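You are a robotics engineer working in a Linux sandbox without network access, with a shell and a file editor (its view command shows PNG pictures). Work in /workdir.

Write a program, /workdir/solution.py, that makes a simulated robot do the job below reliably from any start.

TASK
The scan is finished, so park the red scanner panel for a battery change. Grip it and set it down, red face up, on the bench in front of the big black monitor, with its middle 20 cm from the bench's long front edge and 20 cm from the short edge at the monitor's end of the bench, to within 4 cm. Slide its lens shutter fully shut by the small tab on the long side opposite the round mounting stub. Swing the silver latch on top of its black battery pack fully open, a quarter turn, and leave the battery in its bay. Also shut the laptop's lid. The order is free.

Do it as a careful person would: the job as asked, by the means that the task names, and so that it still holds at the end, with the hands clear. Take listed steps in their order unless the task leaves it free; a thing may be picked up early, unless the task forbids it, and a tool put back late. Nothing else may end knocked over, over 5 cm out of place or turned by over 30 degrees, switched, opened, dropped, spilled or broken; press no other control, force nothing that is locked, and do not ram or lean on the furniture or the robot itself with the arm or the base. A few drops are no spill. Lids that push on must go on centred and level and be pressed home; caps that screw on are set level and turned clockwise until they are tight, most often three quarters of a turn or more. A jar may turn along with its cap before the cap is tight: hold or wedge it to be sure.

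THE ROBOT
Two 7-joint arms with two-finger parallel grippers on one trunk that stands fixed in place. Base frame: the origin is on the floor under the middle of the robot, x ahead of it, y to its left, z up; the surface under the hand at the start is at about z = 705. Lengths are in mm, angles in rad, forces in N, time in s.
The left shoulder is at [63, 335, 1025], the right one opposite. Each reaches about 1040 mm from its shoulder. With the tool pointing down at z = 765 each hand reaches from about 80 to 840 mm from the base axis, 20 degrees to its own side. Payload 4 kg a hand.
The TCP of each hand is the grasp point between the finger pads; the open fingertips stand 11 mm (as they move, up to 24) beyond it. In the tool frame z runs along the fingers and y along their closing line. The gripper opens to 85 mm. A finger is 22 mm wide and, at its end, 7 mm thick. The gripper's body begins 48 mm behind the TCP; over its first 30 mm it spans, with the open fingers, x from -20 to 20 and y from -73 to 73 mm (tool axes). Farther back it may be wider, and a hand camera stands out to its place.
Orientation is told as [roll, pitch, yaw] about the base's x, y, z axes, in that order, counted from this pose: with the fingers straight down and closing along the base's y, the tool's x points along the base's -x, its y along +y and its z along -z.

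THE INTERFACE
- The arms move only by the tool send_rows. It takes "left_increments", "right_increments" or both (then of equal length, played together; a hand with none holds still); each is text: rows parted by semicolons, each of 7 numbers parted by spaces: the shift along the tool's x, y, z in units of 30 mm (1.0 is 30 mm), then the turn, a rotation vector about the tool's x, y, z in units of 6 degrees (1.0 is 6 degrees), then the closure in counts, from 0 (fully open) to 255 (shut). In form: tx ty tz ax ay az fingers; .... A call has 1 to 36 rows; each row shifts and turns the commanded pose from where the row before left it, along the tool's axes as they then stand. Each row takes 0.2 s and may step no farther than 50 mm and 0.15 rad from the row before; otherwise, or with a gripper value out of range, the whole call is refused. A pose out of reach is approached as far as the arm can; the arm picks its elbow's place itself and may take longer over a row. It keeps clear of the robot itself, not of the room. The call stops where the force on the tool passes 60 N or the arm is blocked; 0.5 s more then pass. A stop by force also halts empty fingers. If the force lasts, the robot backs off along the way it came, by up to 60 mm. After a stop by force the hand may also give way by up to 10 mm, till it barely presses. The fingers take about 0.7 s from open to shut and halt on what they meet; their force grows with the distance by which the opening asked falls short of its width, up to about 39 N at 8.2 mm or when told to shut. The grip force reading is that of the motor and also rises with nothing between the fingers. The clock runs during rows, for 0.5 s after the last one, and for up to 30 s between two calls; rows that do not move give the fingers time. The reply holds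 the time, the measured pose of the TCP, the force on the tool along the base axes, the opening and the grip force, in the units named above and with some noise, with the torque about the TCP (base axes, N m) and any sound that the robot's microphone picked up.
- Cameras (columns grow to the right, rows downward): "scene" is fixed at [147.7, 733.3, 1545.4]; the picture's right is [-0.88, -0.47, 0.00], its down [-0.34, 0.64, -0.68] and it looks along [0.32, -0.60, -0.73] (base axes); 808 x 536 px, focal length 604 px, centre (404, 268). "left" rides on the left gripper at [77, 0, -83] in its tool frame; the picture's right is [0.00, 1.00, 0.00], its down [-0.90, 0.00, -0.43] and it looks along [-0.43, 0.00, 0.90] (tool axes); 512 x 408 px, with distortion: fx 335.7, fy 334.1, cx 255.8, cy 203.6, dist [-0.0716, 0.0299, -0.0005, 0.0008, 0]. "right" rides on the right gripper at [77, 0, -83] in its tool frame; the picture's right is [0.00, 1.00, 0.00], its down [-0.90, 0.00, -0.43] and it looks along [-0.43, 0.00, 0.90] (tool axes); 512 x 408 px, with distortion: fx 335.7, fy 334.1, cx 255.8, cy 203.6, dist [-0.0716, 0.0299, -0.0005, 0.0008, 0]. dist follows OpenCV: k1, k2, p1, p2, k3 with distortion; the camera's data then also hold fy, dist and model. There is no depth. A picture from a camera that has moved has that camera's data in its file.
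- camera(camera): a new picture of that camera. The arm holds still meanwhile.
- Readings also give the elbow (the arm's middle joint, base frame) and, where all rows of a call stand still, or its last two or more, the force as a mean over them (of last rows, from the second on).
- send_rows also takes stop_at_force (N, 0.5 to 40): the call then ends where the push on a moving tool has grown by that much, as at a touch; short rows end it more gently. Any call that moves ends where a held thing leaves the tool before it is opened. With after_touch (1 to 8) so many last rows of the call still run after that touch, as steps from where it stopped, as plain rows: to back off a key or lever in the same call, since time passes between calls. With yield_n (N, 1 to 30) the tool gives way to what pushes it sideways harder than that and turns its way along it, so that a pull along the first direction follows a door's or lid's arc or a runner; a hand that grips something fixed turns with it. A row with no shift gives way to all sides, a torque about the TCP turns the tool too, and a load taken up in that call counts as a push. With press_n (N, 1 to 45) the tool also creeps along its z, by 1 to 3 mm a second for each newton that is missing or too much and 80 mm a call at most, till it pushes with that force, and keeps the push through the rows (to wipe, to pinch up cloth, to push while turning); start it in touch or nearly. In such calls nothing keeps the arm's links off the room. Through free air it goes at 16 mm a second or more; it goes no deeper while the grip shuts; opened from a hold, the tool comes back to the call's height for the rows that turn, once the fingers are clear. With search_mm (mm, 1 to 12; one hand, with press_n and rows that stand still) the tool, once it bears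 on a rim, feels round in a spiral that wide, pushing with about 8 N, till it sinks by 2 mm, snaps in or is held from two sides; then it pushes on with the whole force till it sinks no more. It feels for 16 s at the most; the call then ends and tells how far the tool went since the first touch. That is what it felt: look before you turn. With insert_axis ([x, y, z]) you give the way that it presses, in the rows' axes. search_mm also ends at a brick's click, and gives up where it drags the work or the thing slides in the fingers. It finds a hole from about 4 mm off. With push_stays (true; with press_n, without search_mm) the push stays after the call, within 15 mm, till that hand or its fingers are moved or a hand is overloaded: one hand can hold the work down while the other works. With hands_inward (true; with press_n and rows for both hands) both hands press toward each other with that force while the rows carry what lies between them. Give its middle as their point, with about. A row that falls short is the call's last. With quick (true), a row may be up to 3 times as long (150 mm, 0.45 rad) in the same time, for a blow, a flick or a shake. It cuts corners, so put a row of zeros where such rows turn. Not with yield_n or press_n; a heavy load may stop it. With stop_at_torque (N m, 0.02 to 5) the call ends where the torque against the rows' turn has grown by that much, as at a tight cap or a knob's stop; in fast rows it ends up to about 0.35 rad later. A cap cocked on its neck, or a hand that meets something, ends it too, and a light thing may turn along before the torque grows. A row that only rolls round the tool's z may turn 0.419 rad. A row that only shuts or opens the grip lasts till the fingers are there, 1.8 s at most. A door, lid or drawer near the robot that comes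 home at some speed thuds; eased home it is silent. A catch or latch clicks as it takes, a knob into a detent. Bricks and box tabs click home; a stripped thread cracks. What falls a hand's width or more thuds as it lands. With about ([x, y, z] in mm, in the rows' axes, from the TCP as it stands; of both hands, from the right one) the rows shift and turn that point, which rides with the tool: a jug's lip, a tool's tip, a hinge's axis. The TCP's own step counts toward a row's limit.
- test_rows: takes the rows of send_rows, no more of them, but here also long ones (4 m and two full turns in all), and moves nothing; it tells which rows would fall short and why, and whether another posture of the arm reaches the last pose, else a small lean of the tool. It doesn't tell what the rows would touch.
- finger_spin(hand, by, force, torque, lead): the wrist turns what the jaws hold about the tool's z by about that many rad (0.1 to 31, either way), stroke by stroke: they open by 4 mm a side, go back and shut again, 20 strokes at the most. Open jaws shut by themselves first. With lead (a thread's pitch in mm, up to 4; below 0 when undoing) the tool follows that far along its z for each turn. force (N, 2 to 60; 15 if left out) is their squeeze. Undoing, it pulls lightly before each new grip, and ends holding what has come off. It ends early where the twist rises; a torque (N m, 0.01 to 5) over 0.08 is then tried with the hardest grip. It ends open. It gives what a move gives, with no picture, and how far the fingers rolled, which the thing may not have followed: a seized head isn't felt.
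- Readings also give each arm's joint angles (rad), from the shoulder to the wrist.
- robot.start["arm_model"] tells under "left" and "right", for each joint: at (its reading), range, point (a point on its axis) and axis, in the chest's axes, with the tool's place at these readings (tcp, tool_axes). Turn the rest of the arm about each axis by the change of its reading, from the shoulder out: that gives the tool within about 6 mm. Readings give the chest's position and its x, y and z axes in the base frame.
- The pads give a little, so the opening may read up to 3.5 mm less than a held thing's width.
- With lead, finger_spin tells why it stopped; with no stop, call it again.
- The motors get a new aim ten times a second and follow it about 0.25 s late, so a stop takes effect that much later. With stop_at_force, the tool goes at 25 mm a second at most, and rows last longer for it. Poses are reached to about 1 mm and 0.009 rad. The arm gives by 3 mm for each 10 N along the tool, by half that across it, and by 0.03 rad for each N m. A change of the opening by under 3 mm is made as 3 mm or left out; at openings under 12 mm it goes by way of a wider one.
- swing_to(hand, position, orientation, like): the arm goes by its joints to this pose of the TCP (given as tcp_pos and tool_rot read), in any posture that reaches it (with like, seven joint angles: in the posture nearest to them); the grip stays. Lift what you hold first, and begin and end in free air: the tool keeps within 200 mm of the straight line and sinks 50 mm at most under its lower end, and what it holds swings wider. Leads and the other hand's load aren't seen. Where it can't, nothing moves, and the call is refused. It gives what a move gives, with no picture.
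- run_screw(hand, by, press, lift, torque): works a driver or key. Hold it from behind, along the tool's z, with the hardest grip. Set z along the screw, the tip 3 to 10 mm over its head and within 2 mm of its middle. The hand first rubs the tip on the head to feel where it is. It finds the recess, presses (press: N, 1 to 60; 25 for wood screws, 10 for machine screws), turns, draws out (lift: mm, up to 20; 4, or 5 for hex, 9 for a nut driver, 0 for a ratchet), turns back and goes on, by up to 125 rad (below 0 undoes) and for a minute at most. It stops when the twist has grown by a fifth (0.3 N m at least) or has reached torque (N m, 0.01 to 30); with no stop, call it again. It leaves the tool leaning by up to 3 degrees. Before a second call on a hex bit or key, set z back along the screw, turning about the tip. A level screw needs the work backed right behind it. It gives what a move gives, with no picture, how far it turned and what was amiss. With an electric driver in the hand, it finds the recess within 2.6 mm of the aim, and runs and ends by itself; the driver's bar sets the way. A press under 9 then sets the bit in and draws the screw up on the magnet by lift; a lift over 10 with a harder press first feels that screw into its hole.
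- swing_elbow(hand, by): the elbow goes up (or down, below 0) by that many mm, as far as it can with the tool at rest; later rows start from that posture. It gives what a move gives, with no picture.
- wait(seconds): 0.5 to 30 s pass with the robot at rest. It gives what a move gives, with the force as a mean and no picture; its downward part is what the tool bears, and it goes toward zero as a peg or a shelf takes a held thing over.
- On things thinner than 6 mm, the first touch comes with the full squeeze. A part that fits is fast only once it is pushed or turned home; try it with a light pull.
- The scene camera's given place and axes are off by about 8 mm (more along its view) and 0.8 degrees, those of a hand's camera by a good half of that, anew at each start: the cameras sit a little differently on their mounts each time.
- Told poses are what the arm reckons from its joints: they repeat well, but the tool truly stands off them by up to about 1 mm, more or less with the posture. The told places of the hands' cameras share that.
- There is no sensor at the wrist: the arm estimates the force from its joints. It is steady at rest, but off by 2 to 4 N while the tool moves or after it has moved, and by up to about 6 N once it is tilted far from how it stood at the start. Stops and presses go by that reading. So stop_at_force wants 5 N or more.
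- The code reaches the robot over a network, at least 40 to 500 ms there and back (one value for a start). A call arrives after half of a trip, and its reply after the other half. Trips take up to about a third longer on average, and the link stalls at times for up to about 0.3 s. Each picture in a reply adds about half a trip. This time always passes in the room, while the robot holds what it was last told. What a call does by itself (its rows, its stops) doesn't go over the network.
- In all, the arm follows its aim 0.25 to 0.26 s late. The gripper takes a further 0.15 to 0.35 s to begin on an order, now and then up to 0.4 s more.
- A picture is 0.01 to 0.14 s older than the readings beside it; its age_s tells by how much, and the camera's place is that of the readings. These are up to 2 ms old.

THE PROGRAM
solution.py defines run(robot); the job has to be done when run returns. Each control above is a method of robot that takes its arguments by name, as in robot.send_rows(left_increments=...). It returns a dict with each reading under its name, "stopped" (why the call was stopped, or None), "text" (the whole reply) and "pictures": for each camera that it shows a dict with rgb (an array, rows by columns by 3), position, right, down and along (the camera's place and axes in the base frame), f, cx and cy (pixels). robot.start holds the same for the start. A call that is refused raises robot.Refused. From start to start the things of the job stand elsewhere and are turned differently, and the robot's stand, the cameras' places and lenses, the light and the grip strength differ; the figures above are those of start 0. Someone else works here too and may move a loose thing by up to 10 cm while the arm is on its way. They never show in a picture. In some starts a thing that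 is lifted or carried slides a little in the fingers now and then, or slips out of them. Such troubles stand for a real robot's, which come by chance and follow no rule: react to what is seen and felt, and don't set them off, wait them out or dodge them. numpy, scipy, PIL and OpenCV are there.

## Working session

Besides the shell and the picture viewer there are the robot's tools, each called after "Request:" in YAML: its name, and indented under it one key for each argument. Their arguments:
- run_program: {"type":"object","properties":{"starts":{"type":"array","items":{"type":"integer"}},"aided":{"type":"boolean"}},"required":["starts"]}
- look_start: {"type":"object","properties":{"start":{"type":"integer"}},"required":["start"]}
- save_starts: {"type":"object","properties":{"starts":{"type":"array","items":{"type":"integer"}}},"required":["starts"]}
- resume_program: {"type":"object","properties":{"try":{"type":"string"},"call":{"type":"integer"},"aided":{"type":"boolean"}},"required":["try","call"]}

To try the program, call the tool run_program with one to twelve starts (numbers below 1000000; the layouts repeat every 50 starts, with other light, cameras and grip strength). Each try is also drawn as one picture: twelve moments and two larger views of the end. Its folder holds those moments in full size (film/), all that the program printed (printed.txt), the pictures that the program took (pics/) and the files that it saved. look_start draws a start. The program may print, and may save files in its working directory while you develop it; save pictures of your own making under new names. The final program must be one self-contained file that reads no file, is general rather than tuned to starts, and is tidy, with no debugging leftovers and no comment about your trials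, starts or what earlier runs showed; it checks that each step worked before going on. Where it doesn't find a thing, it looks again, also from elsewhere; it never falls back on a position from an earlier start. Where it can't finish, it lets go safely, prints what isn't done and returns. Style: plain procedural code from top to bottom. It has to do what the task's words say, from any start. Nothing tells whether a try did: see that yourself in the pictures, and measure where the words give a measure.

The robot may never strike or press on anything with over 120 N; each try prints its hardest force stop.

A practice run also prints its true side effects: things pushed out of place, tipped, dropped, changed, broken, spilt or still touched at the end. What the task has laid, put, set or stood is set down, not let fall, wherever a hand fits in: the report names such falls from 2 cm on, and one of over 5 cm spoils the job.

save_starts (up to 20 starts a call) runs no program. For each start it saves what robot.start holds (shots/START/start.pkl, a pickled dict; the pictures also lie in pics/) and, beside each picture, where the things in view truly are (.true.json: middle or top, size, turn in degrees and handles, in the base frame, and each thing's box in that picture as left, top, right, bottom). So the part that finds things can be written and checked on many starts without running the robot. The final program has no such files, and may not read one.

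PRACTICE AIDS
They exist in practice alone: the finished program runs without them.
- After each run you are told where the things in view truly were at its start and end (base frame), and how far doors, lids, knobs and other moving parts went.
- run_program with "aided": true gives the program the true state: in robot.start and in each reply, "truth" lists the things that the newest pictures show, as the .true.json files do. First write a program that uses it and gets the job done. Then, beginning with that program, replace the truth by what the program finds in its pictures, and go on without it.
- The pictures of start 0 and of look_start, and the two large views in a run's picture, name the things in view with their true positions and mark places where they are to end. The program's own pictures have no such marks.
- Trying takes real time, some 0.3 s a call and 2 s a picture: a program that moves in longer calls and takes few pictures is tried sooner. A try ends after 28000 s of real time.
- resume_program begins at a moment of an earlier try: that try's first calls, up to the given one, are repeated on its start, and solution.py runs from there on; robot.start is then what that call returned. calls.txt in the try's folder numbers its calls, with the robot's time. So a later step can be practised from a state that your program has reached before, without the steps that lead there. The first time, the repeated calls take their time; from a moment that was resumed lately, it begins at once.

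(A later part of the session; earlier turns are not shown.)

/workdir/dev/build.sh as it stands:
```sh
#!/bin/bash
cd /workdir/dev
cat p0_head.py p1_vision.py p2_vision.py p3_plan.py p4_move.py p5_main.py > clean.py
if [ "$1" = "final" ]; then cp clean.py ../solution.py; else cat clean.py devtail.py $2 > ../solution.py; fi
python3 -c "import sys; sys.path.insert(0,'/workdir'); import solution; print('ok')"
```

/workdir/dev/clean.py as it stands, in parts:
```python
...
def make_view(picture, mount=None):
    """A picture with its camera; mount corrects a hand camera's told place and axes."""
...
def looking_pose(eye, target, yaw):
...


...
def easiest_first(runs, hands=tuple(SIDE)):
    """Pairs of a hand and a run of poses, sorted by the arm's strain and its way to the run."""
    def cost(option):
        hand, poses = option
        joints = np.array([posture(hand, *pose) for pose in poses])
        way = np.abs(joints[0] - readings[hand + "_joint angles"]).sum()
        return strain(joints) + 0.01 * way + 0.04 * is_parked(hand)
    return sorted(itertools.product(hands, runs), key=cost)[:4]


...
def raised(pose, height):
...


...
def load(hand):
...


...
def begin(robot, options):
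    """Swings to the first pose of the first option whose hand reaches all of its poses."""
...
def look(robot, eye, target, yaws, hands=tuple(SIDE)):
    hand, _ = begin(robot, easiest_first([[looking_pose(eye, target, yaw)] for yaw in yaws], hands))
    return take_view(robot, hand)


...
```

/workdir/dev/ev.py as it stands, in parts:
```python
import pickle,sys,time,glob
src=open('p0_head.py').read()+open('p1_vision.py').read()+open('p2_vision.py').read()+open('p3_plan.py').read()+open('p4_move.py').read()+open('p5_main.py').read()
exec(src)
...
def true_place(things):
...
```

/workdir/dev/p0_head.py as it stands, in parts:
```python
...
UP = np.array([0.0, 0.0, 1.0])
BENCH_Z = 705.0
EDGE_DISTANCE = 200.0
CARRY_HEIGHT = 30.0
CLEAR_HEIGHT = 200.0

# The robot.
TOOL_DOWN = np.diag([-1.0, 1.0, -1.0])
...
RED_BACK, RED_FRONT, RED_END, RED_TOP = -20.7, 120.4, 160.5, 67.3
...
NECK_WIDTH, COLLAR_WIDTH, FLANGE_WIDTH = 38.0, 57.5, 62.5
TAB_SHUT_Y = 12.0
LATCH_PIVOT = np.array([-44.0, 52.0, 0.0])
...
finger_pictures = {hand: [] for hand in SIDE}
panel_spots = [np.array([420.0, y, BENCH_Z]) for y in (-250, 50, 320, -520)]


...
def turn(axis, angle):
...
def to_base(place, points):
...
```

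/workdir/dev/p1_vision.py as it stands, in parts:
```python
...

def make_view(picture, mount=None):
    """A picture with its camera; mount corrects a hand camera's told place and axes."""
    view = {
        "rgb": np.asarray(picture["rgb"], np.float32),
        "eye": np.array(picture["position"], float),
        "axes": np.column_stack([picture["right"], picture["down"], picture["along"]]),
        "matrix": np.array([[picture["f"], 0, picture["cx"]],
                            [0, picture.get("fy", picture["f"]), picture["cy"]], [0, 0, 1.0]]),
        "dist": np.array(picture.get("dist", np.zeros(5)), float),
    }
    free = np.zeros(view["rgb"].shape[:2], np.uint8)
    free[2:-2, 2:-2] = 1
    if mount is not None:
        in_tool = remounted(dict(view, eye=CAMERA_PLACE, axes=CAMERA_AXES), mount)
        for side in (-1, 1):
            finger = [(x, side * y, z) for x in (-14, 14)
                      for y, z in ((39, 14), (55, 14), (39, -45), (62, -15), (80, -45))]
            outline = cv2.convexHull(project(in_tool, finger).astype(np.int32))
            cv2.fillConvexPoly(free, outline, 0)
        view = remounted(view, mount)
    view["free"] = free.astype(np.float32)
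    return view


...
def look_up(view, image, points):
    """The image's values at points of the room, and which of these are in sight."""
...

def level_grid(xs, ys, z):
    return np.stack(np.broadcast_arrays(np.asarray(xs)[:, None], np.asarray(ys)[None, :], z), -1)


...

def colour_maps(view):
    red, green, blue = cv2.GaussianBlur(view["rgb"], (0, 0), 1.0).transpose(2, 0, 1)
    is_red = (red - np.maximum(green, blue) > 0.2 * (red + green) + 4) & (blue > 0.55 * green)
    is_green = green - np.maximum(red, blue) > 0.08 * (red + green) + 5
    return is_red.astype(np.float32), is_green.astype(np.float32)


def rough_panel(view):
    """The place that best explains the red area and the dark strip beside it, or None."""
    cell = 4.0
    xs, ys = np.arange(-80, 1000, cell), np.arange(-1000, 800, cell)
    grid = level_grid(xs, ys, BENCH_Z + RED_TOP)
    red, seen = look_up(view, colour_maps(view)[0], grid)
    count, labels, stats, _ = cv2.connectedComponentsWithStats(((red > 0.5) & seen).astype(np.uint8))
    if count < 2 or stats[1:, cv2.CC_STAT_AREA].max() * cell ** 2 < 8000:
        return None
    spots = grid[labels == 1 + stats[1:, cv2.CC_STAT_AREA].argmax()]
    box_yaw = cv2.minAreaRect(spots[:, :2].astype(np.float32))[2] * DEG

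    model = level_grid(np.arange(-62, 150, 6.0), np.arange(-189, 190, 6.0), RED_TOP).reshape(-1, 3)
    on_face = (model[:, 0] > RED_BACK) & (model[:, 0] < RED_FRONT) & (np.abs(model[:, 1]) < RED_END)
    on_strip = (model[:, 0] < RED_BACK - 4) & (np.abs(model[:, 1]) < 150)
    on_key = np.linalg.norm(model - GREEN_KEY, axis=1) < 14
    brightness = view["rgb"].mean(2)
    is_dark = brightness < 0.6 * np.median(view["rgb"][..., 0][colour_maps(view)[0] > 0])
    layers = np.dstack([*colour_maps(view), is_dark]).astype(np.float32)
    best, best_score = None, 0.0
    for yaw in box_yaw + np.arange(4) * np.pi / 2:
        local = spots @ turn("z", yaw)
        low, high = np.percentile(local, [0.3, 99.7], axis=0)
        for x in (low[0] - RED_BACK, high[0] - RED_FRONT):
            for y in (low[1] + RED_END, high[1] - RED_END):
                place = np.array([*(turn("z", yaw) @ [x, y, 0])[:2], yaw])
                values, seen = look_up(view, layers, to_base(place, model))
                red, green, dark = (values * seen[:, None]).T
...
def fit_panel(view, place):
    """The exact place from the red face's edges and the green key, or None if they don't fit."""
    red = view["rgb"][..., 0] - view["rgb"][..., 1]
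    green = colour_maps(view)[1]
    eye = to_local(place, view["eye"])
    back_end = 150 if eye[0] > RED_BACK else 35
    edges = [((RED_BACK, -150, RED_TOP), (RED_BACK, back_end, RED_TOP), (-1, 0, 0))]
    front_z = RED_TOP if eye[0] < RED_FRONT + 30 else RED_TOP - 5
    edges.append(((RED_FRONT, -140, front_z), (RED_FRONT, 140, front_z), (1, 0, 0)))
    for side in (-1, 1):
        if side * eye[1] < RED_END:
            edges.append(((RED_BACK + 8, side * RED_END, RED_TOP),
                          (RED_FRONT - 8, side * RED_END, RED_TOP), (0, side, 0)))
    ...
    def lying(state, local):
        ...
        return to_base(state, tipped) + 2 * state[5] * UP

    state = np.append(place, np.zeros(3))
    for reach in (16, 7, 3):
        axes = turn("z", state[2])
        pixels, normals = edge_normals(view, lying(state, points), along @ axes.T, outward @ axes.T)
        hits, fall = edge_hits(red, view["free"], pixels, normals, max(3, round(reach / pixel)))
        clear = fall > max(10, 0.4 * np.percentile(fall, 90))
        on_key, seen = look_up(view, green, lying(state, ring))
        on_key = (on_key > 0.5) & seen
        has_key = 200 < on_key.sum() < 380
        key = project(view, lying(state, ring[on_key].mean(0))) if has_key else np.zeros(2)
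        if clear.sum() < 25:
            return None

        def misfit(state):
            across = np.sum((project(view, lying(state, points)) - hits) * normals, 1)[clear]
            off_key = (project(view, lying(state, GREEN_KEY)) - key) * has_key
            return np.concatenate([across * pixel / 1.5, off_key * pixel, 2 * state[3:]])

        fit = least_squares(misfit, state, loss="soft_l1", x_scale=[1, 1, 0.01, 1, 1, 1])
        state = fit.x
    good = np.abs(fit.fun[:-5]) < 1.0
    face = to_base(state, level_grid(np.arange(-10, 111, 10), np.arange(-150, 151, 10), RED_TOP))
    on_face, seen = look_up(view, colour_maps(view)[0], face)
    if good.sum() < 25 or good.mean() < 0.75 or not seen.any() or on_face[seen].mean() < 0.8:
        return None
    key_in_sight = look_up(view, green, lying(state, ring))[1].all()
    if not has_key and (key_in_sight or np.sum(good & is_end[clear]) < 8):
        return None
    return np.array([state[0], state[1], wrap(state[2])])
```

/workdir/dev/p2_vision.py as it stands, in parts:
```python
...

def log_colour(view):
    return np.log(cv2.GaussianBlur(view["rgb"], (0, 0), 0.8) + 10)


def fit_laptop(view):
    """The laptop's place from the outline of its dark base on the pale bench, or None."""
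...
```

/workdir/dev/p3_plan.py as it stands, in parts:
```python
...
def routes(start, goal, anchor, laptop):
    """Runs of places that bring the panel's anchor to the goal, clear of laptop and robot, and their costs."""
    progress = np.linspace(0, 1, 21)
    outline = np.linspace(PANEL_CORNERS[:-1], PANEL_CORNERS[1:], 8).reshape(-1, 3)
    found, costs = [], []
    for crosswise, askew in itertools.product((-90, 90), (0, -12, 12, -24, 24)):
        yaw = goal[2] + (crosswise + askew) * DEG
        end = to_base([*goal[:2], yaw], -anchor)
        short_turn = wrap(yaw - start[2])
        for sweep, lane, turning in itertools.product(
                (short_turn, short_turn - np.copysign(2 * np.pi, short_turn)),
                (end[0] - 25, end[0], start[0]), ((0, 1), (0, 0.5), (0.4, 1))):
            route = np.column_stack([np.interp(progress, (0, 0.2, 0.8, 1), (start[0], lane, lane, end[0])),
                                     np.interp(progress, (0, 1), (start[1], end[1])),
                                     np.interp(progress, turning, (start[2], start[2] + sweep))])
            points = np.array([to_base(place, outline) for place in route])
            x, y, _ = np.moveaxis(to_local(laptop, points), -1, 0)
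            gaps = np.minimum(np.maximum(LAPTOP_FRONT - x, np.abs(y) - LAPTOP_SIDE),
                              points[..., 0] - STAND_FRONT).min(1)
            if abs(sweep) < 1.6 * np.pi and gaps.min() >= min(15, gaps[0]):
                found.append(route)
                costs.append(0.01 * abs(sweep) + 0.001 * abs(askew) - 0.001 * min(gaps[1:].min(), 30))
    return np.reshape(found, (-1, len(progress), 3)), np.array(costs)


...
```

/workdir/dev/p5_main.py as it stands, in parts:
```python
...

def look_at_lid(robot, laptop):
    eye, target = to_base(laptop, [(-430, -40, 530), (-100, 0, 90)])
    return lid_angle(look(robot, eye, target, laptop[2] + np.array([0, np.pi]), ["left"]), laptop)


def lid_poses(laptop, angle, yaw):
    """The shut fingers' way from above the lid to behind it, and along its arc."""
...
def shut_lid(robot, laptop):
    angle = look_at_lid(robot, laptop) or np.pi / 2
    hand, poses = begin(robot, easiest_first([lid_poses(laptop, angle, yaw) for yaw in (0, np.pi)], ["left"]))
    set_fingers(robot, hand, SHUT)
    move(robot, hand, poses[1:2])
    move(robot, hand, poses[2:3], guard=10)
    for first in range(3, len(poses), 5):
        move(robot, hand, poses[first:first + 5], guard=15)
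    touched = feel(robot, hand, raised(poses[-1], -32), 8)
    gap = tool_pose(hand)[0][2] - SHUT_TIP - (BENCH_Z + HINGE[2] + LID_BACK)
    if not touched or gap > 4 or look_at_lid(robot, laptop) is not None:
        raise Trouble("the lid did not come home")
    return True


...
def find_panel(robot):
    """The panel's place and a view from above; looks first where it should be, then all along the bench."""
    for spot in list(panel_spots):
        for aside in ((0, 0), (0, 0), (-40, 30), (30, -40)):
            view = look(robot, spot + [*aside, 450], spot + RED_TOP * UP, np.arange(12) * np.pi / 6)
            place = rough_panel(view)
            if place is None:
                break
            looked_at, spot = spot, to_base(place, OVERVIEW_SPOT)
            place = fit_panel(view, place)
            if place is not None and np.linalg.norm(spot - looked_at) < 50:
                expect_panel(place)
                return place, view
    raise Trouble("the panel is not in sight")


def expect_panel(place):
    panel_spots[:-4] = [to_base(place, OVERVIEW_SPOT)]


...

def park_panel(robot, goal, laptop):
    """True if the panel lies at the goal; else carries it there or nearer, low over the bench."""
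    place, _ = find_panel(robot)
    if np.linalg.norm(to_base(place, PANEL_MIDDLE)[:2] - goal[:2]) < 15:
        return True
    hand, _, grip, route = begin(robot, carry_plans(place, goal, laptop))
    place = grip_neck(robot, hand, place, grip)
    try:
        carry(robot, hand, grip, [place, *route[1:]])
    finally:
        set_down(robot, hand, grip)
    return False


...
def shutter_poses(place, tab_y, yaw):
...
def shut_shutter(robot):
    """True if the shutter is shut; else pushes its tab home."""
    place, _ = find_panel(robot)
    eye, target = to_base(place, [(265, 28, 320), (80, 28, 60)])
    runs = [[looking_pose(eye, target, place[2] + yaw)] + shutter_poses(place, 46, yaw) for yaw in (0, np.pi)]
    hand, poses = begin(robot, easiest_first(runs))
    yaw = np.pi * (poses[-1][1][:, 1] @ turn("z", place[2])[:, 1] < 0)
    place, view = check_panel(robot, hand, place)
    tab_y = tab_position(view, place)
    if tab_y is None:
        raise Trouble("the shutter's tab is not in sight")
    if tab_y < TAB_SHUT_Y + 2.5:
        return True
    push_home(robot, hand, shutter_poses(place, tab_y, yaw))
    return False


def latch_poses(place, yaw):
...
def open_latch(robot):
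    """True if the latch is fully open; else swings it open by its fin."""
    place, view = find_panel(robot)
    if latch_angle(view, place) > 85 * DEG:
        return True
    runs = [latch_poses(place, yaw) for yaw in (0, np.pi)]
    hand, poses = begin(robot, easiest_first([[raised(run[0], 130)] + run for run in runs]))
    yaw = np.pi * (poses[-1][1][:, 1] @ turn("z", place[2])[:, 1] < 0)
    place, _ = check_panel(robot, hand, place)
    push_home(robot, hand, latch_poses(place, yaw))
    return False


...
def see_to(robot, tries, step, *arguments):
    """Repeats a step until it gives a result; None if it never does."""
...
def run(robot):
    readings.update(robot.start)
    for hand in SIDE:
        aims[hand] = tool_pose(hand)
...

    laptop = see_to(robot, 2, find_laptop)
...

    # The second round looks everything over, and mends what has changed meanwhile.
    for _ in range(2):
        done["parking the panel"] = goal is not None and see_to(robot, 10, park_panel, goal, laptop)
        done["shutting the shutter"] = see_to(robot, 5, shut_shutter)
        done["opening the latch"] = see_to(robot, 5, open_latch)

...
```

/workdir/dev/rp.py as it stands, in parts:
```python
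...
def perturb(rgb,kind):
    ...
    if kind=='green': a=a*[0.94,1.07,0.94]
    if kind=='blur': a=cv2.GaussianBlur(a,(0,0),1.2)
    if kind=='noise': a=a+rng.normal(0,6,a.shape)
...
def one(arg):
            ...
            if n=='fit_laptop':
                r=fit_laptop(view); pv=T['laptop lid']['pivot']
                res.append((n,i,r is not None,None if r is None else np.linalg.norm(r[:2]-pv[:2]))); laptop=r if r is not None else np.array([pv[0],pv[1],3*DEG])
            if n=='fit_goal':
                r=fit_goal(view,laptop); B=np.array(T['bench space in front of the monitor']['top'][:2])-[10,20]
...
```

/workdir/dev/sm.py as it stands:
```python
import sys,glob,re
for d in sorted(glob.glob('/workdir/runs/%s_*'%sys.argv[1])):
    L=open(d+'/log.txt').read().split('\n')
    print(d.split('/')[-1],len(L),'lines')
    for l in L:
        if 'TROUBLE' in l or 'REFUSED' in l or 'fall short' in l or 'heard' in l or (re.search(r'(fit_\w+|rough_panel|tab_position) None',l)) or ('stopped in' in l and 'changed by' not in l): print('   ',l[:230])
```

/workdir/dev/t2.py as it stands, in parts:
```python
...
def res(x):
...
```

```bash
cd /workdir/dev; cp p1_vision.py /tmp/p1_old.py; python3 - <<'EOF'
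def sub(f,a,b):
    s=open(f).read(); assert s.count(a)==1,(f,a,s.count(a)); open(f,'w').write(s.replace(a,b))
f='p1_vision.py'
sub(f,'''def colour_maps(view):
    red, green, blue = cv2.GaussianBlur(view["rgb"], (0, 0), 1.0).transpose(2, 0, 1)
    is_red = (red - np.maximum(green, blue) > 0.2 * (red + green) + 4) & (blue > 0.55 * green)
    is_green = green - np.maximum(red, blue) > 0.08 * (red + green) + 5
    return is_red.astype(np.float32), is_green.astype(np.float32)
''','''def red_mask(view):
    red, green, blue = cv2.GaussianBlur(view["rgb"], (0, 0), 1.0).transpose(2, 0, 1)
    is_red = (red - np.maximum(green, blue) > 0.2 * (red + green) + 4) & (blue > 0.55 * green)
    return is_red.astype(np.float32)


def greenness(view):
    return log_colour(view) @ np.array([-0.5, 1, -0.5], np.float32)
''')
sub(f,'''    red, seen = look_up(view, colour_maps(view)[0], grid)
''','''    is_red = red_mask(view)
    red, seen = look_up(view, is_red, grid)
''')
sub(f,'''    brightness = view["rgb"].mean(2)
    is_dark = brightness < 0.6 * np.median(view["rgb"][..., 0][colour_maps(view)[0] > 0])
    layers = np.dstack([*colour_maps(view), is_dark]).astype(np.float32)
''','''    is_green = greenness(view) > np.median(greenness(view)) + 0.2
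    is_dark = view["rgb"].mean(2) < 0.6 * np.median(view["rgb"][..., 0][is_red > 0])
    layers = np.dstack([is_red, is_green, is_dark]).astype(np.float32)
''')
sub(f,'''    green = colour_maps(view)[1]
''','''    green = greenness(view)
''')
sub(f,'''        on_key, seen = look_up(view, green, lying(state, ring))
        on_key = (on_key > 0.5) & seen
        has_key = 200 < on_key.sum() < 380
''','''        tint, ring_seen = look_up(view, green, lying(state, ring))
        tint = (tint - np.median(tint)) * ring_seen
        on_key = tint > max(0.1, 0.5 * np.percentile(tint, 97))
        has_key = 230 < on_key.sum() < 360
''')
sub(f,'''look_up(view, colour_maps(view)[0], face)''','''look_up(view, red_mask(view), face)''')
sub(f,'''    key_in_sight = look_up(view, green, lying(state, ring))[1].all()
    if not has_key and (key_in_sight or np.sum(good & is_end[clear]) < 8):''','''    if not has_key and (ring_seen.all() or np.sum(good & is_end[clear]) < 8):''')
sub('p2_vision.py','''def log_colour(view):
    return np.log(cv2.GaussianBlur(view["rgb"], (0, 0), 0.8) + 10)


''','')
sub(f,'''def level_grid(xs, ys, z):''','''def log_colour(view):
    return np.log(cv2.GaussianBlur(view["rgb"], (0, 0), 0.8) + 10)


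def level_grid(xs, ys, z):''')
sub('rp.py',"""                r=fit_laptop(view); pv=T['laptop lid']['pivot']
                res.append(('refit_open' if now>30 else 'refit_shut',i,r is not None,None if r is None else np.linalg.norm(r[:2]-pv[:2])))
""","")
sub('rp.py',"""    if kind=='blur'""","""    if kind=='mag': a=a*[1.06,.94,1.06]
    if kind=='blur'""")
EOF
grep -n colour_maps p*.py; time timeout 570 python3 -u rp.py 012 none warm cool noise 2>&1
```

```text
== none
  mount        n=205 mean 0.0 max 0.0 bad 0 []
  fit_laptop   n=10 mean 9.1 max 13.3 bad 0 []
  fit_goal     n=10 mean 4.1 max 8.2 bad 0 []
  lid_open     n=10 mean 0.3 max 0.5 bad 0 []
  lid_shut     n=10 mean 0.0 max 0.0 bad 0 []
  rough_panel  n=108 mean 3.7 max 8.6 bad 1 [('0', 4)]
  fit_panel    n=106 mean 2.7 max 6.6 bad 0 []
  check        n=27 mean 2.2 max 5.3 bad 0 []
  check_tab    n=30 mean 2.9 max 6.5 bad 0 []
  tab_open     n=10 mean 0.4 max 0.7 bad 0 []
  tab_shut     n=20 mean 0.3 max 0.5 bad 0 []
  latch_shut   n=10 mean 0.0 max 0.0 bad 0 []
  latch_open   n=20 mean 1.1 max 2.7 bad 0 []
== warm
  rough_panel  n=108 mean 3.4 max 6.7 bad 1 [('0', 4)]
  fit_panel    n=106 mean 2.7 max 6.7 bad 0 []
  check        n=27 mean 2.1 max 5.2 bad 0 []
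  check_tab    n=30 mean 3.0 max 6.6 bad 0 []
== cool
  lid_shut     n=10 mean 0.0 max 0.0 bad 2 [('0', 3), ('11', 3)]
  rough_panel  n=108 mean 4.6 max 11.8 bad 1 [('0', 4)]
  fit_panel    n=106 mean 3.2 max 5.4 bad 72 [('0', 5), ('0', 6), ('0', 8), ('0', 9), ('0', 11), ('0', 13), ('0', 15), ('0', 16)]
  check        n=27 mean 2.1 max 4.0 bad 3 [('0', 14), ('11', 17), ('16', 6)]
  check_tab    n=30 mean 2.7 max 6.5 bad 3 [('11', 13), ('11', 15), ('11', 21)]
  latch_open   n=20 mean 2.1 max 5.0 bad 0 []
== noise
  rough_panel  n=108 mean 3.4 max 8.6 bad 1 [('0', 4)]
  fit_panel    n=106 mean 2.7 max 6.7 bad 0 []
  check        n=27 mean 2.2 max 5.1 bad 0 []
  check_tab    n=30 mean 2.9 max 6.6 bad 0 []
real	5m18.765s
user	5m59.657s
sys	3m3.755s
```

```bash
cd /workdir/dev; cat > k4.py <<'EOF'
exec(open('ev.py').read())
for d in sorted(glob.glob('../runs/01[123]_*')):
    D=pickle.load(open(d+'/log.pkl','rb'))
    T={t['name']:t for t in D['start']['truth']}
    o={'left':[],'right':[]}; rr=[]
    for i,v in enumerate(D['views']):
        T.update({t['name']:t for t in v['truth']})
        rgb=np.asarray(v['pic']['rgb'],np.float32); m=rgb.min(2)
        t=np.median(rgb[m>=np.percentile(m,75)],0)
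        o[v['hand']].append([t[0]/t[1],t[2]/t[1],t[1]])
        if i<4: continue
        view=make_view(v['pic'],np.zeros(6)); tp=true_place(T.values())
        face = to_base(tp, level_grid(np.arange(-10, 111, 10), np.arange(-150, 151, 10), RED_TOP))
        c,seen=look_up(view,cv2.GaussianBlur(view['rgb'],(0,0),1),face)
        if seen.sum()<50: continue
        c=c[seen]; red,green,blue=c.T
        rr.append(np.percentile((red-np.maximum(green,blue)-4)/(red+green),15))
    print(d[-8:],[(h[0],np.min(o[h],0).round(2).tolist(),np.max(o[h],0).round(2).tolist()) for h in o if o[h]],np.round(min(rr),2))
EOF
python3 k4.py
```

```text
_start10 [('l', [1.059999942779541, 0.8500000238418579, 105.0], [1.100000023841858, 0.8899999856948853, 179.0])] 0.24
_start24 [('l', [1.0499999523162842, 0.8199999928474426, 88.0], [1.090000033378601, 0.8799999952316284, 161.0]), ('r', [1.0499999523162842, 0.8700000047683716, 151.0], [1.0499999523162842, 0.8700000047683716, 163.0])] 0.23
1_start7 [('l', [1.0499999523162842, 0.8199999928474426, 139.0], [1.0700000524520874, 0.8700000047683716, 192.0]), ('r', [1.1299999952316284, 0.8399999737739563, 156.0], [1.1299999952316284, 0.8399999737739563, 171.0])] 0.25
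2_start0 [('l', [1.0199999809265137, 0.8700000047683716, 108.0], [1.0399999618530273, 0.9200000166893005, 181.0])] 0.23
2_start1 [('l', [1.0399999618530273, 0.8399999737739563, 131.0], [1.059999942779541, 0.8899999856948853, 161.0]), ('r', [1.0499999523162842, 0.8799999952316284, 156.0], [1.0499999523162842, 0.8799999952316284, 185.0])] 0.25
_start11 [('l', [1.0199999809265137, 0.8700000047683716, 142.0], [1.0299999713897705, 0.9100000262260437, 175.0]), ('r', [1.0399999618530273, 0.8999999761581421, 173.0], [1.0399999618530273, 0.9100000262260437, 214.0])] 0.24
_start14 [('l', [1.059999942779541, 0.8600000143051147, 146.0], [1.0700000524520874, 0.8899999856948853, 177.0])] 0.25
_start16 [('l', [1.059999942779541, 0.800000011920929, 106.0], [1.090000033378601, 0.8500000238418579, 182.0])] 0.24
2_start2 [('l', [1.0299999713897705, 0.8399999737739563, 124.0], [1.059999942779541, 0.8799999952316284, 156.0]), ('r', [1.0399999618530273, 0.8799999952316284, 156.0], [1.0399999618530273, 0.8899999856948853, 185.0])] 0.24
2_start3 [('l', [1.0399999618530273, 0.8500000238418579, 136.0], [1.059999942779541, 0.8899999856948853, 181.0]), ('r', [1.0800000429153442, 0.8700000047683716, 154.0], [1.0800000429153442, 0.8700000047683716, 155.0])] 0.25
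2_start5 [('l', [1.059999942779541, 0.8199999928474426, 89.0], [1.1100000143051147, 0.8700000047683716, 164.0]), ('r', [1.0800000429153442, 0.8399999737739563, 154.0], [1.090000033378601, 0.8500000238418579, 161.0])] 0.25
2_start6 [('l', [1.1100000143051147, 0.8100000023841858, 155.0], [1.1399999856948853, 0.8600000143051147, 202.0]), ('r', [1.059999942779541, 0.8500000238418579, 154.0], [1.059999942779541, 0.8700000047683716, 174.0])] 0.24
2_start9 [('l', [1.0800000429153442, 0.8299999833106995, 92.0], [1.100000023841858, 0.8899999856948853, 159.0])] 0.26
_start12 [('l', [1.0199999809265137, 0.8700000047683716, 81.0], [1.0499999523162842, 0.9200000166893005, 148.0]), ('r', [1.0, 0.9200000166893005, 143.0], [1.0099999904632568, 0.9300000071525574, 164.0])] 0.23
_start13 [('l', [1.0399999618530273, 0.8299999833106995, 142.0], [1.0700000524520874, 0.8700000047683716, 167.0]), ('r', [1.0800000429153442, 0.8500000238418579, 172.0], [1.0800000429153442, 0.8600000143051147, 195.0])] 0.24
_start15 [('l', [1.0399999618530273, 0.8299999833106995, 104.0], [1.090000033378601, 0.8700000047683716, 179.0])] 0.25
_start17 [('l', [1.0700000524520874, 0.8399999737739563, 120.0], [1.1299999952316284, 0.8700000047683716, 205.0]), ('r', [1.0299999713897705, 0.800000011920929, 160.0], [1.0399999618530273, 0.8100000023841858, 181.0])] 0.26
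_start18 [('l', [1.0099999904632568, 0.8500000238418579, 107.0], [1.0499999523162842, 0.8899999856948853, 175.0]), ('r', [1.0499999523162842, 0.8700000047683716, 164.0], [1.0499999523162842, 0.8700000047683716, 165.0])] 0.23
_start19 [('l', [1.0, 0.8600000143051147, 93.0], [1.0499999523162842, 0.8999999761581421, 185.0]), ('r', [1.0399999618530273, 0.8600000143051147, 158.0], [1.0399999618530273, 0.8600000143051147, 166.0])] 0.23
_start20 [('l', [1.100000023841858, 0.800000011920929, 96.0], [1.149999976158142, 0.8500000238418579, 175.0]), ('r', [1.0700000524520874, 0.8399999737739563, 158.0], [1.0800000429153442, 0.8500000238418579, 187.0])] 0.27
_start23 [('l', [1.0299999713897705, 0.800000011920929, 115.0], [1.100000023841858, 0.8600000143051147, 183.0]), ('r', [1.0399999618530273, 0.8500000238418579, 181.0], [1.0399999618530273, 0.8600000143051147, 188.0])] 0.25
_start29 [('l', [1.0499999523162842, 0.8399999737739563, 106.0], [1.0700000524520874, 0.8899999856948853, 166.0]), ('r', [1.0299999713897705, 0.8899999856948853, 161.0], [1.0399999618530273, 0.8999999761581421, 181.0])] 0.25
3_start8 [('l', [1.059999942779541, 0.8199999928474426, 131.0], [1.090000033378601, 0.8799999952316284, 164.0]), ('r', [1.0800000429153442, 0.8399999737739563, 146.0], [1.090000033378601, 0.8500000238418579, 149.0])] 0.26
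```

```bash
cd /workdir/dev; python3 - <<'EOF'
def sub(f,a,b):
    s=open(f).read(); assert s.count(a)==1,(f,a,s.count(a)); open(f,'w').write(s.replace(a,b))
f='p1_vision.py'
sub(f,'''def make_view(picture, mount=None):''','''def balanced(rgb):
    """The picture without its colour cast, judged by the pale bench."""
    rgb = np.asarray(rgb, np.float32)
    pale = np.median(rgb[rgb.min(2) >= np.percentile(rgb.min(2), 75)], 0) + 1
    return (rgb * BENCH_TINT * pale[1] / pale).astype(np.float32)


def make_view(picture, mount=None):''')
sub(f,'''"rgb": np.asarray(picture["rgb"], np.float32),''','''"rgb": balanced(picture["rgb"]),''')
sub(f,'> 0.2 * (red + green) + 4','> 0.18 * (red + green) + 4')
sub('p0_head.py','''BENCH_Z = 705.0
''','''BENCH_Z = 705.0
BENCH_TINT = np.array([1.06, 1.0, 0.86])
''')
EOF
export OMP_NUM_THREADS=1 OPENBLAS_NUM_THREADS=1; time timeout 570 python3 -u rp.py 012,013 none cool 2>&1
```

```text
== none
  mount        n=415 mean 0.0 max 0.0 bad 0 []
  fit_laptop   n=20 mean 8.8 max 13.3 bad 0 []
  fit_goal     n=20 mean 3.9 max 8.5 bad 0 []
  lid_open     n=20 mean 0.3 max 0.5 bad 0 []
  lid_shut     n=20 mean 0.0 max 0.0 bad 0 []
  rough_panel  n=217 mean 3.2 max 7.0 bad 1 [('0', 4)]
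  fit_panel    n=214 mean 2.4 max 6.6 bad 0 []
  check        n=58 mean 2.2 max 5.3 bad 0 []
  check_tab    n=60 mean 2.3 max 6.5 bad 0 []
  tab_open     n=20 mean 0.5 max 1.0 bad 0 []
  tab_shut     n=40 mean 0.3 max 0.6 bad 0 []
  latch_shut   n=20 mean 0.0 max 0.0 bad 0 []
  latch_open   n=40 mean 0.9 max 2.7 bad 0 []
== cool
  rough_panel  n=217 mean 3.3 max 7.0 bad 1 [('0', 4)]
  fit_panel    n=214 mean 2.4 max 6.6 bad 0 []
  check        n=58 mean 2.2 max 5.3 bad 0 []
  check_tab    n=60 mean 2.3 max 6.5 bad 0 []
real	5m40.165s
user	6m30.514s
sys	3m43.845s
```

```bash
cd /workdir/dev; mkdir -p /tmp/bak && cp p*.py /tmp/bak/; python3 - <<'EOF'
def sub(f,a,b):
    s=open(f).read(); assert s.count(a)==1,(f,a,s.count(a)); open(f,'w').write(s.replace(a,b))
f='p0_head.py'
sub(f,'TAB_SHUT_Y = 12.0','TAB_SHUT_Y, TAB_OPEN_Y = 12.0, 46.0')
sub(f,'''panel_spots = [np.array([420.0, y, BENCH_Z]) for y in (-250, 50, 320, -520)]
''','''expected_spot = []
''')
sub(f,'''CLEAR_HEIGHT = 200.0
''','''CLEAR_HEIGHT = 200.0
SEARCH_SPOTS = [np.array([420.0, y, BENCH_Z]) for y in (-250, 50, 320, -520)]
''')
f='p3_plan.py'
sub(f,'''    """Pairs of a hand and a run of poses, sorted by the arm's strain and its way to the run."""
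    def cost(option):
        hand, poses = option
''','''    """From a run of poses for each yaw of the tool, the easiest choices: (hand, poses, yaw)."""
    def cost(option):
        hand, poses, _ = option
''')
sub(f,'''    return sorted(itertools.product(hands, runs), key=cost)[:4]''','''    return sorted(((hand, poses, yaw) for hand in hands for yaw, poses in runs.items()), key=cost)[:4]''')
f='p4_move.py'
sub(f,'''    hand, _ = begin(robot, easiest_first([[looking_pose(eye, target, yaw)] for yaw in yaws], hands))
''','''    hand, _, _ = begin(robot, easiest_first({yaw: [looking_pose(eye, target, yaw)] for yaw in yaws}, hands))
''')
f='p5_main.py'
sub(f,'''def look_at_lid(robot, laptop):
    eye, target = to_base(laptop, [(-430, -40, 530), (-100, 0, 90)])
''','''def look_at_lid(robot, laptop, aside=-40):
    eye, target = to_base(laptop, [(-430, aside, 530), (-100, 0, 90)])
''')
sub(f,'''    angle = look_at_lid(robot, laptop) or np.pi / 2
    hand, poses = begin(robot, easiest_first([lid_poses(laptop, angle, yaw) for yaw in (0, np.pi)], ["left"]))
''','''    """Pushes the lid down along its arc, from upright if no screen shows, and feels it home."""
    angle = look_at_lid(robot, laptop) or look_at_lid(robot, laptop, 80) or np.pi / 2
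    runs = {yaw: lid_poses(laptop, angle, yaw) for yaw in (0, np.pi)}
    hand, poses, _ = begin(robot, easiest_first(runs, ["left"]))
''')
sub(f,'''    for spot in list(panel_spots):''','''    for spot in expected_spot + SEARCH_SPOTS:''')
sub(f,'''    panel_spots[:-4] = [''','''    expected_spot[:] = [''')
sub(f,'''def park_panel(robot, goal, laptop):''','''def park_panel(robot, goal, laptop, tolerance):''')
sub(f,'''goal[:2]) < 15:''','''goal[:2]) < tolerance:''')
sub(f,'''    runs = [[looking_pose(eye, target, place[2] + yaw)] + shutter_poses(place, 46, yaw) for yaw in (0, np.pi)]
    hand, poses = begin(robot, easiest_first(runs))
    yaw = np.pi * (poses[-1][1][:, 1] @ turn("z", place[2])[:, 1] < 0)
''','''    runs = {yaw: [looking_pose(eye, target, place[2] + yaw)] + shutter_poses(place, TAB_OPEN_Y, yaw)
            for yaw in (0, np.pi)}
    hand, _, yaw = begin(robot, easiest_first(runs))
''')
sub(f,'''    runs = [latch_poses(place, yaw) for yaw in (0, np.pi)]
    hand, poses = begin(robot, easiest_first([[raised(run[0], 130)] + run for run in runs]))
    yaw = np.pi * (poses[-1][1][:, 1] @ turn("z", place[2])[:, 1] < 0)
''','''    runs = {yaw: latch_poses(place, yaw) for yaw in (0, np.pi)}
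    runs = {yaw: [raised(poses[0], 130)] + poses for yaw, poses in runs.items()}
    hand, _, yaw = begin(robot, easiest_first(runs))
''')
sub(f,'''    for _ in range(2):
        done["parking the panel"] = goal is not None and see_to(robot, 10, park_panel, goal, laptop)
''','''    for tolerance in (15.0, 20.0):
        done["parking the panel"] = goal is not None and see_to(robot, 12, park_panel, goal, laptop, tolerance)
''')
EOF
./build.sh; awk 'length>110{print FILENAME": "FNR": "length}' p*.py; python3 -m pyflakes clean.py 2>&1 | head; python3 - <<'EOF'
import re
s=open('/workdir/dev/clean.py').read()
for n in sorted(set(re.findall(r'\b[A-Z][A-Z_]{1,}\b',s))):
    if len(re.findall(r'\b'+n+r'\b',s))<2: print('once',n)
for n in re.findall(r'def (\w+)',s):
    if len(re.findall(r'\b'+n+r'\b',s))<2: print('once',n)
EOF
```

```text
ok
p3_plan.py: 79: 111
p5_main.py: 243: 111
python3.13: No module named pyflakes
once INTER_LINEAR
```

```bash
cd /workdir/dev; python3 - <<'EOF'
def sub(f,a,b):
    s=open(f).read(); assert s.count(a)==1,(f,a,s.count(a)); open(f,'w').write(s.replace(a,b))
sub('p3_plan.py','"""Runs of places that bring the panel\'s anchor to the goal, clear of laptop and robot, and their costs."""','"""Runs of places that bring the panel\'s anchor to the goal, clear of laptop and robot, with costs."""')
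sub('p5_main.py','''        done["parking the panel"] = goal is not None and see_to(robot, 12, park_panel, goal, laptop, tolerance)
''','''        done["parking the panel"] = (goal is not None
                                     and see_to(robot, 12, park_panel, goal, laptop, tolerance))
''')
EOF
./build.sh
```

```text
ok
```

Request:
run_program:
  starts: [4,21,22,25,26,27,28]
  aided: true

```text
start 4: the program ran to its end; ended at 266 s after 109 calls; force stops 0; side effects: none; picture: runs/015_start4/film.png
truly, at the start (base frame, mm): red scanner panel middle [417.0, -88.0, 755.0], turned 90.0 degrees; bench space in front of the monitor top [420.0, 330.0, 705.0], turned -90.0 degrees; lens shutter middle [397.0, 38.0, 742.0], slid to 34.0 (shut 0.0, open 34.0); battery latch middle [332.0, -131.0, 811.0], turned to 0.0 degrees (shut 0.0, open 90.0); laptop lid middle [870.0, 243.0, 877.0], turned to 75.0 degrees (shut 0.0, open 110.0); battery pack middle [311.0, -131.0, 789.0], turned 90.0 degrees; scanner scan key middle [498.0, -128.0, 775.0], slid to -0.0 (shut 0.0, open 2.0)
truly, at the end (base frame, mm): red scanner panel middle [418.0, 296.0, 755.0], turned 90.0 degrees; lens shutter middle [432.0, 422.0, 742.0], slid to 0.0 (shut 0.0, open 34.0); battery latch middle [365.0, 285.0, 811.0], turned to 90.0 degrees (shut 0.0, open 90.0); laptop lid middle [767.0, 239.0, 747.0], turned to -0.0 degrees (shut 0.0, open 110.0)
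truly, parts that move: lens shutter slides from 0 (shut) to 34 (open) mm: 34 at the start, -0 to 34 on the way, 0 at the end; battery latch turns from 0 (shut) to 90 (open) degrees: 0 at the start, 0 to 90 on the way, 90 at the end; laptop lid turns from 0 (shut) to 110 (open) degrees: 75 at the start, -0 to 75 on the way, -0 at the end; scanner scan key slides from 0 (shut) to 2 (open) mm: -0 at the start, -0 to -0 on the way, -0 at the end; laptop space key slides from 0 (shut) to 2 (open) mm: -0 at the start, -0 to -0 on the way, -0 at the end; laptop enter key slides from 0 (shut) to 2 (open) mm: -0 at the start, -0 to -0 on the way, -0 at the end; laptop escape key slides from 0 (shut) to 2 (open) mm: -0 at the start, -0 to -0 on the way, -0 at the end; laptop power key slides from 0 (shut) to 2 (open) mm: -0 at the start, -0 to -0 on the way, -0 at the end
All done.

start 21: the program ran to its end; ended at 275 s after 109 calls; force stops 0; side effects: none; picture: runs/015_start21/film.png
truly, at the start (base frame, mm): red scanner panel middle [392.0, -226.0, 755.0], turned 91.0 degrees; bench space in front of the monitor top [470.0, 280.0, 705.0], turned -90.0 degrees; lens shutter middle [369.0, -101.0, 742.0], slid to 34.0 (shut 0.0, open 34.0); battery latch middle [307.0, -272.0, 811.0], turned to 0.0 degrees (shut 0.0, open 90.0); laptop lid middle [920.0, 194.0, 877.0], turned to 75.0 degrees (shut 0.0, open 110.0); battery pack middle [287.0, -273.0, 789.0], turned 91.0 degrees; scanner scan key middle [474.0, -265.0, 775.0], slid to -0.0 (shut 0.0, open 2.0); scanner power key middle [514.0, -264.0, 775.0], slid to -0.0 (shut 0.0, open 2.0)
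truly, at the end (base frame, mm): red scanner panel middle [468.0, 247.0, 755.0], turned 91.0 degrees; lens shutter middle [480.0, 372.0, 742.0], slid to 0.0 (shut 0.0, open 34.0); battery latch middle [415.0, 234.0, 811.0], turned to 90.0 degrees (shut 0.0, open 90.0); laptop lid middle [817.0, 189.0, 747.0], turned to -0.0 degrees (shut 0.0, open 110.0)
truly, parts that move: lens shutter slides from 0 (shut) to 34 (open) mm: 34 at the start, -0 to 34 on the way, 0 at the end; battery latch turns from 0 (shut) to 90 (open) degrees: 0 at the start, 0 to 90 on the way, 90 at the end; laptop lid turns from 0 (shut) to 110 (open) degrees: 75 at the start, -0 to 75 on the way, -0 at the end; scanner scan key slides from 0 (shut) to 2 (open) mm: -0 at the start, -0 to -0 on the way, -0 at the end; scanner power key slides from 0 (shut) to 2 (open) mm: -0 at the start, -0 to -0 on the way, -0 at the end; laptop space key slides from 0 (shut) to 2 (open) mm: -0 at the start, -0 to -0 on the way, -0 at the end; laptop enter key slides from 0 (shut) to 2 (open) mm: -0 at the start, -0 to -0 on the way, -0 at the end; laptop escape key slides from 0 (shut) to 2 (open) mm: -0 at the start, -0 to -0 on the way, -0 at the end
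All done.

start 22: the program ran to its end; ended at 222 s after 88 calls; force stops 0; side effects: none; picture: runs/015_start22/film.png
truly, at the start (base frame, mm): red scanner panel middle [391.0, -119.0, 755.0], turned -106.0 degrees; bench space in front of the monitor top [470.0, 230.0, 705.0], turned -90.0 degrees; lens shutter middle [377.0, -245.0, 742.0], slid to 34.0 (shut 0.0, open 34.0); battery latch middle [485.0, -99.0, 811.0], turned to 0.0 degrees (shut 0.0, open 90.0); laptop lid middle [920.0, 144.0, 877.0], turned to 75.0 degrees (shut 0.0, open 110.0)
truly, at the end (base frame, mm): red scanner panel middle [470.0, 228.0, 755.0], turned -90.0 degrees; lens shutter middle [456.0, 102.0, 742.0], slid to 0.0 (shut 0.0, open 34.0); battery latch middle [523.0, 240.0, 811.0], turned to 90.0 degrees (shut 0.0, open 90.0); laptop lid middle [817.0, 139.0, 747.0], turned to -0.0 degrees (shut 0.0, open 110.0)
truly, parts that move: lens shutter slides from 0 (shut) to 34 (open) mm: 34 at the start, -0 to 34 on the way, 0 at the end; battery latch turns from 0 (shut) to 90 (open) degrees: 0 at the start, 0 to 90 on the way, 90 at the end; laptop lid turns from 0 (shut) to 110 (open) degrees: 75 at the start, -0 to 75 on the way, -0 at the end; laptop space key slides from 0 (shut) to 2 (open) mm: -0 at the start, -0 to -0 on the way, -0 at the end; laptop enter key slides from 0 (shut) to 2 (open) mm: -0 at the start, -0 to -0 on the way, -0 at the end; laptop escape key slides from 0 (shut) to 2 (open) mm: -0 at the start, -0 to -0 on the way, -0 at the end; laptop power key slides from 0 (shut) to 2 (open) mm: -0 at the start, -0 to -0 on the way, -0 at the end; keyboard enter key slides from 0 (shut) to 2 (open) mm: -0 at the start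, -0 to -0 on the way, -0 at the end
All done.

start 25: the program ran to its end; ended at 277 s after 109 calls; force stops 0; side effects: none; picture: runs/015_start25/film.png
truly, at the start (base frame, mm): red scanner panel middle [487.0, -259.0, 755.0], turned -164.0 degrees; bench space in front of the monitor top [470.0, 330.0, 705.0], turned -90.0 degrees; lens shutter middle [373.0, -314.0, 742.0], slid to 34.0 (shut 0.0, open 34.0); battery latch middle [554.0, -328.0, 811.0], turned to 0.0 degrees (shut 0.0, open 90.0); laptop lid middle [920.0, 243.0, 877.0], turned to 75.0 degrees (shut 0.0, open 110.0)
truly, at the end (base frame, mm): red scanner panel middle [466.0, 323.0, 755.0], turned -90.0 degrees; lens shutter middle [452.0, 197.0, 742.0], slid to 0.0 (shut 0.0, open 34.0); battery latch middle [518.0, 335.0, 811.0], turned to 90.0 degrees (shut 0.0, open 90.0); laptop lid middle [817.0, 239.0, 747.0], turned to -0.0 degrees (shut 0.0, open 110.0)
truly, parts that move: lens shutter slides from 0 (shut) to 34 (open) mm: 34 at the start, -0 to 34 on the way, 0 at the end; battery latch turns from 0 (shut) to 90 (open) degrees: 0 at the start, 0 to 90 on the way, 90 at the end; laptop lid turns from 0 (shut) to 110 (open) degrees: 75 at the start, -0 to 75 on the way, -0 at the end; laptop space key slides from 0 (shut) to 2 (open) mm: -0 at the start, -0 to -0 on the way, -0 at the end; laptop enter key slides from 0 (shut) to 2 (open) mm: -0 at the start, -0 to -0 on the way, -0 at the end; laptop escape key slides from 0 (shut) to 2 (open) mm: -0 at the start, -0 to -0 on the way, -0 at the end; laptop power key slides from 0 (shut) to 2 (open) mm: -0 at the start, -0 to -0 on the way, -0 at the end; keyboard enter key slides from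 0 (shut) to 2 (open) mm: -0 at the start, -0 to -0 on the way, -0 at the end
All done.

start 26: the program ran to its end; ended at 230 s after 88 calls; force stops 0; side effects: none; picture: runs/015_start26/film.png
truly, at the start (base frame, mm): red scanner panel middle [409.0, -78.0, 755.0], turned -91.0 degrees; bench space in front of the monitor top [420.0, 280.0, 705.0], turned -90.0 degrees; lens shutter middle [429.0, -203.0, 742.0], slid to 34.0 (shut 0.0, open 34.0); battery latch middle [495.0, -34.0, 811.0], turned to 0.0 degrees (shut 0.0, open 90.0); laptop lid middle [870.0, 193.0, 877.0], turned to 75.0 degrees (shut 0.0, open 110.0); scanner scan key middle [328.0, -37.0, 775.0], slid to -0.0 (shut 0.0, open 2.0); scanner power key middle [288.0, -37.0, 775.0], slid to -0.0 (shut 0.0, open 2.0); battery pack middle [515.0, -34.0, 789.0], turned -91.0 degrees
truly, at the end (base frame, mm): red scanner panel middle [418.0, 280.0, 755.0], turned -91.0 degrees; lens shutter middle [402.0, 155.0, 742.0], slid to 0.0 (shut 0.0, open 34.0); battery latch middle [470.0, 292.0, 811.0], turned to 90.0 degrees (shut 0.0, open 90.0); laptop lid middle [767.0, 189.0, 747.0], turned to -0.0 degrees (shut 0.0, open 110.0)
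truly, parts that move: lens shutter slides from 0 (shut) to 34 (open) mm: 34 at the start, -0 to 34 on the way, 0 at the end; battery latch turns from 0 (shut) to 90 (open) degrees: 0 at the start, 0 to 90 on the way, 90 at the end; laptop lid turns from 0 (shut) to 110 (open) degrees: 75 at the start, -0 to 75 on the way, -0 at the end; scanner scan key slides from 0 (shut) to 2 (open) mm: -0 at the start, -0 to -0 on the way, -0 at the end; scanner power key slides from 0 (shut) to 2 (open) mm: -0 at the start, -0 to -0 on the way, -0 at the end; laptop space key slides from 0 (shut) to 2 (open) mm: -0 at the start, -0 to -0 on the way, -0 at the end; laptop enter key slides from 0 (shut) to 2 (open) mm: -0 at the start, -0 to -0 on the way, -0 at the end; laptop escape key slides from 0 (shut) to 2 (open) mm: -0 at the start, -0 to -0 on the way, -0 at the end
All done.

start 27: the program ran to its end; ended at 274 s after 109 calls; force stops 0; side effects: none; picture: runs/015_start27/film.png
truly, at the start (base frame, mm): red scanner panel middle [396.0, -324.0, 755.0], turned -106.0 degrees; bench space in front of the monitor top [420.0, 280.0, 705.0], turned -90.0 degrees; lens shutter middle [382.0, -450.0, 742.0], slid to 34.0 (shut 0.0, open 34.0); battery latch middle [490.0, -304.0, 811.0], turned to 0.0 degrees (shut 0.0, open 90.0); laptop lid middle [870.0, 193.0, 877.0], turned to 75.0 degrees (shut 0.0, open 110.0)
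truly, at the end (base frame, mm): red scanner panel middle [413.0, 280.0, 755.0], turned -90.0 degrees; lens shutter middle [400.0, 155.0, 742.0], slid to 0.0 (shut 0.0, open 34.0); battery latch middle [466.0, 292.0, 811.0], turned to 90.0 degrees (shut 0.0, open 90.0); laptop lid middle [767.0, 189.0, 747.0], turned to -0.0 degrees (shut 0.0, open 110.0)
truly, parts that move: lens shutter slides from 0 (shut) to 34 (open) mm: 34 at the start, -0 to 34 on the way, 0 at the end; battery latch turns from 0 (shut) to 90 (open) degrees: 0 at the start, 0 to 90 on the way, 90 at the end; laptop lid turns from 0 (shut) to 110 (open) degrees: 75 at the start, -0 to 75 on the way, -0 at the end; laptop space key slides from 0 (shut) to 2 (open) mm: -0 at the start, -0 to -0 on the way, -0 at the end; laptop enter key slides from 0 (shut) to 2 (open) mm: -0 at the start, -0 to -0 on the way, -0 at the end; laptop escape key slides from 0 (shut) to 2 (open) mm: -0 at the start, -0 to -0 on the way, -0 at the end; keyboard enter key slides from 0 (shut) to 2 (open) mm: -0 at the start, -0 to -0 on the way, -0 at the end; laptop power key slides from 0 (shut) to 2 (open) mm: -0 at the start, -0 to -0 on the way, -0 at the end
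All done.

start 28: the program ran to its end; ended at 215 s after 86 calls; force stops 0; side effects: none; picture: runs/015_start28/film.png
truly, at the start (base frame, mm): red scanner panel middle [361.0, -202.0, 755.0], turned -90.0 degrees; bench space in front of the monitor top [420.0, 230.0, 705.0], turned -90.0 degrees; lens shutter middle [382.0, -327.0, 742.0], slid to 34.0 (shut 0.0, open 34.0); battery latch middle [446.0, -157.0, 811.0], turned to 0.0 degrees (shut 0.0, open 90.0); laptop lid middle [870.0, 143.0, 877.0], turned to 75.0 degrees (shut 0.0, open 110.0); scanner scan key middle [279.0, -162.0, 775.0], slid to -0.0 (shut 0.0, open 2.0)
truly, at the end (base frame, mm): red scanner panel middle [418.0, 230.0, 755.0], turned -89.0 degrees; lens shutter middle [406.0, 104.0, 742.0], slid to 0.0 (shut 0.0, open 34.0); battery latch middle [470.0, 242.0, 811.0], turned to 90.0 degrees (shut 0.0, open 90.0); laptop lid middle [767.0, 139.0, 747.0], turned to -0.0 degrees (shut 0.0, open 110.0)
truly, parts that move: lens shutter slides from 0 (shut) to 34 (open) mm: 34 at the start, -0 to 34 on the way, 0 at the end; battery latch turns from 0 (shut) to 90 (open) degrees: 0 at the start, 0 to 90 on the way, 90 at the end; laptop lid turns from 0 (shut) to 110 (open) degrees: 75 at the start, -0 to 75 on the way, -0 at the end; scanner scan key slides from 0 (shut) to 2 (open) mm: -0 at the start, -0 to -0 on the way, -0 at the end; laptop space key slides from 0 (shut) to 2 (open) mm: -0 at the start, -0 to -0 on the way, -0 at the end; laptop enter key slides from 0 (shut) to 2 (open) mm: -0 at the start, -0 to -0 on the way, -0 at the end; laptop escape key slides from 0 (shut) to 2 (open) mm: -0 at the start, -0 to -0 on the way, -0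 at the end; laptop power key slides from 0 (shut) to 2 (open) mm: -0 at the start, -0 to -0 on the way, -0 at the end
All done.
```

```bash
cd /workdir/dev; python3 sm.py 015 | cut -c1-200; ./build.sh final; cd ..; grep -n "truth\|open(\|pickle\|print" solution.py; wc solution.py
```

```text
015_start21 195 lines
     246.4   send_ left [400.8, 239.5, 836.4] [-0.002, -0.005, -1.564] F[-0.9, -0.6, 1.3] T[-0.03, -0.25, -0.34] w0.0 q[ 0.3  0.4  0.   2.1 -0.   0.6 -1.8] 7 stopped in row 12 (left hand): the force o
015_start22 167 lines
     193.9   send_ left [537.0, 233.8, 837.5] [-0.007, 0.001, 1.564] F[0.3, 0.3, -0.1] T[-0.1, 0.13, -0.1] w0.0 q[ 0.2  0.6 -0.   1.7  0.   0.8  1.4] 7 stopped in row 14 (left hand): the force on the 
015_start25 195 lines
     246.7   send_ left [532.5, 325.7, 837.2] [-0.012, 0.003, 1.56] F[-0.1, -0.6, 0.0] T[0.24, -0.14, 0.08] w0.0 q[-0.   0.6 -0.   1.7  0.   0.8  1.5] 7 stopped in row 12 (left hand): the force on the
015_start26 167 lines
     202.1   send_ left [484.4, 285.6, 837.2] [-0.002, 0.002, 1.546] F[3.3, -1.1, 0.6] T[0.25, 0.62, -0.05] w0.0 q[ 0.1  0.5  0.   1.9 -0.   0.7  1.5] 7 stopped in row 16 (left hand): the force on the
015_start27 195 lines
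     242.5   send_ left [480.0, 287.8, 836.9] [-0.005, -0.002, 1.565] F[2.0, 1.4, -0.1] T[-0.17, 0.28, -0.1] w0.0 q[ 0.1  0.5 -0.   1.9  0.   0.7  1.5] 7 stopped in row 16 (left hand): the force on th
015_start28 162 lines
     189.4   send_ left [484.7, 237.0, 836.8] [-0.009, -0.002, 1.579] F[1.2, 1.1, 0.3] T[-0.25, -0.05, 0.14] w0.0 q[ 0.2  0.6  0.   1.9 -0.   0.7  1.3] 7 stopped in row 18 (left hand): the force on th
015_start4 195 lines
     240.3   send_ left [350.3, 291.6, 836.1] [-0.011, 0.0, -1.582] F[-0.1, -1.0, -0.4] T[0.1, 0.12, 0.09] w0.0 q[ 0.2  0.3  0.   2.3 -0.   0.5 -1.7] 7 stopped in row 11 (left hand): the force on the 
ok
920:            print(f"{step.__name__}: {trouble}")
946:    print("Not done: " + ", ".join(missing) if missing else "All done.")
  946  5309 42580 solution.py
```

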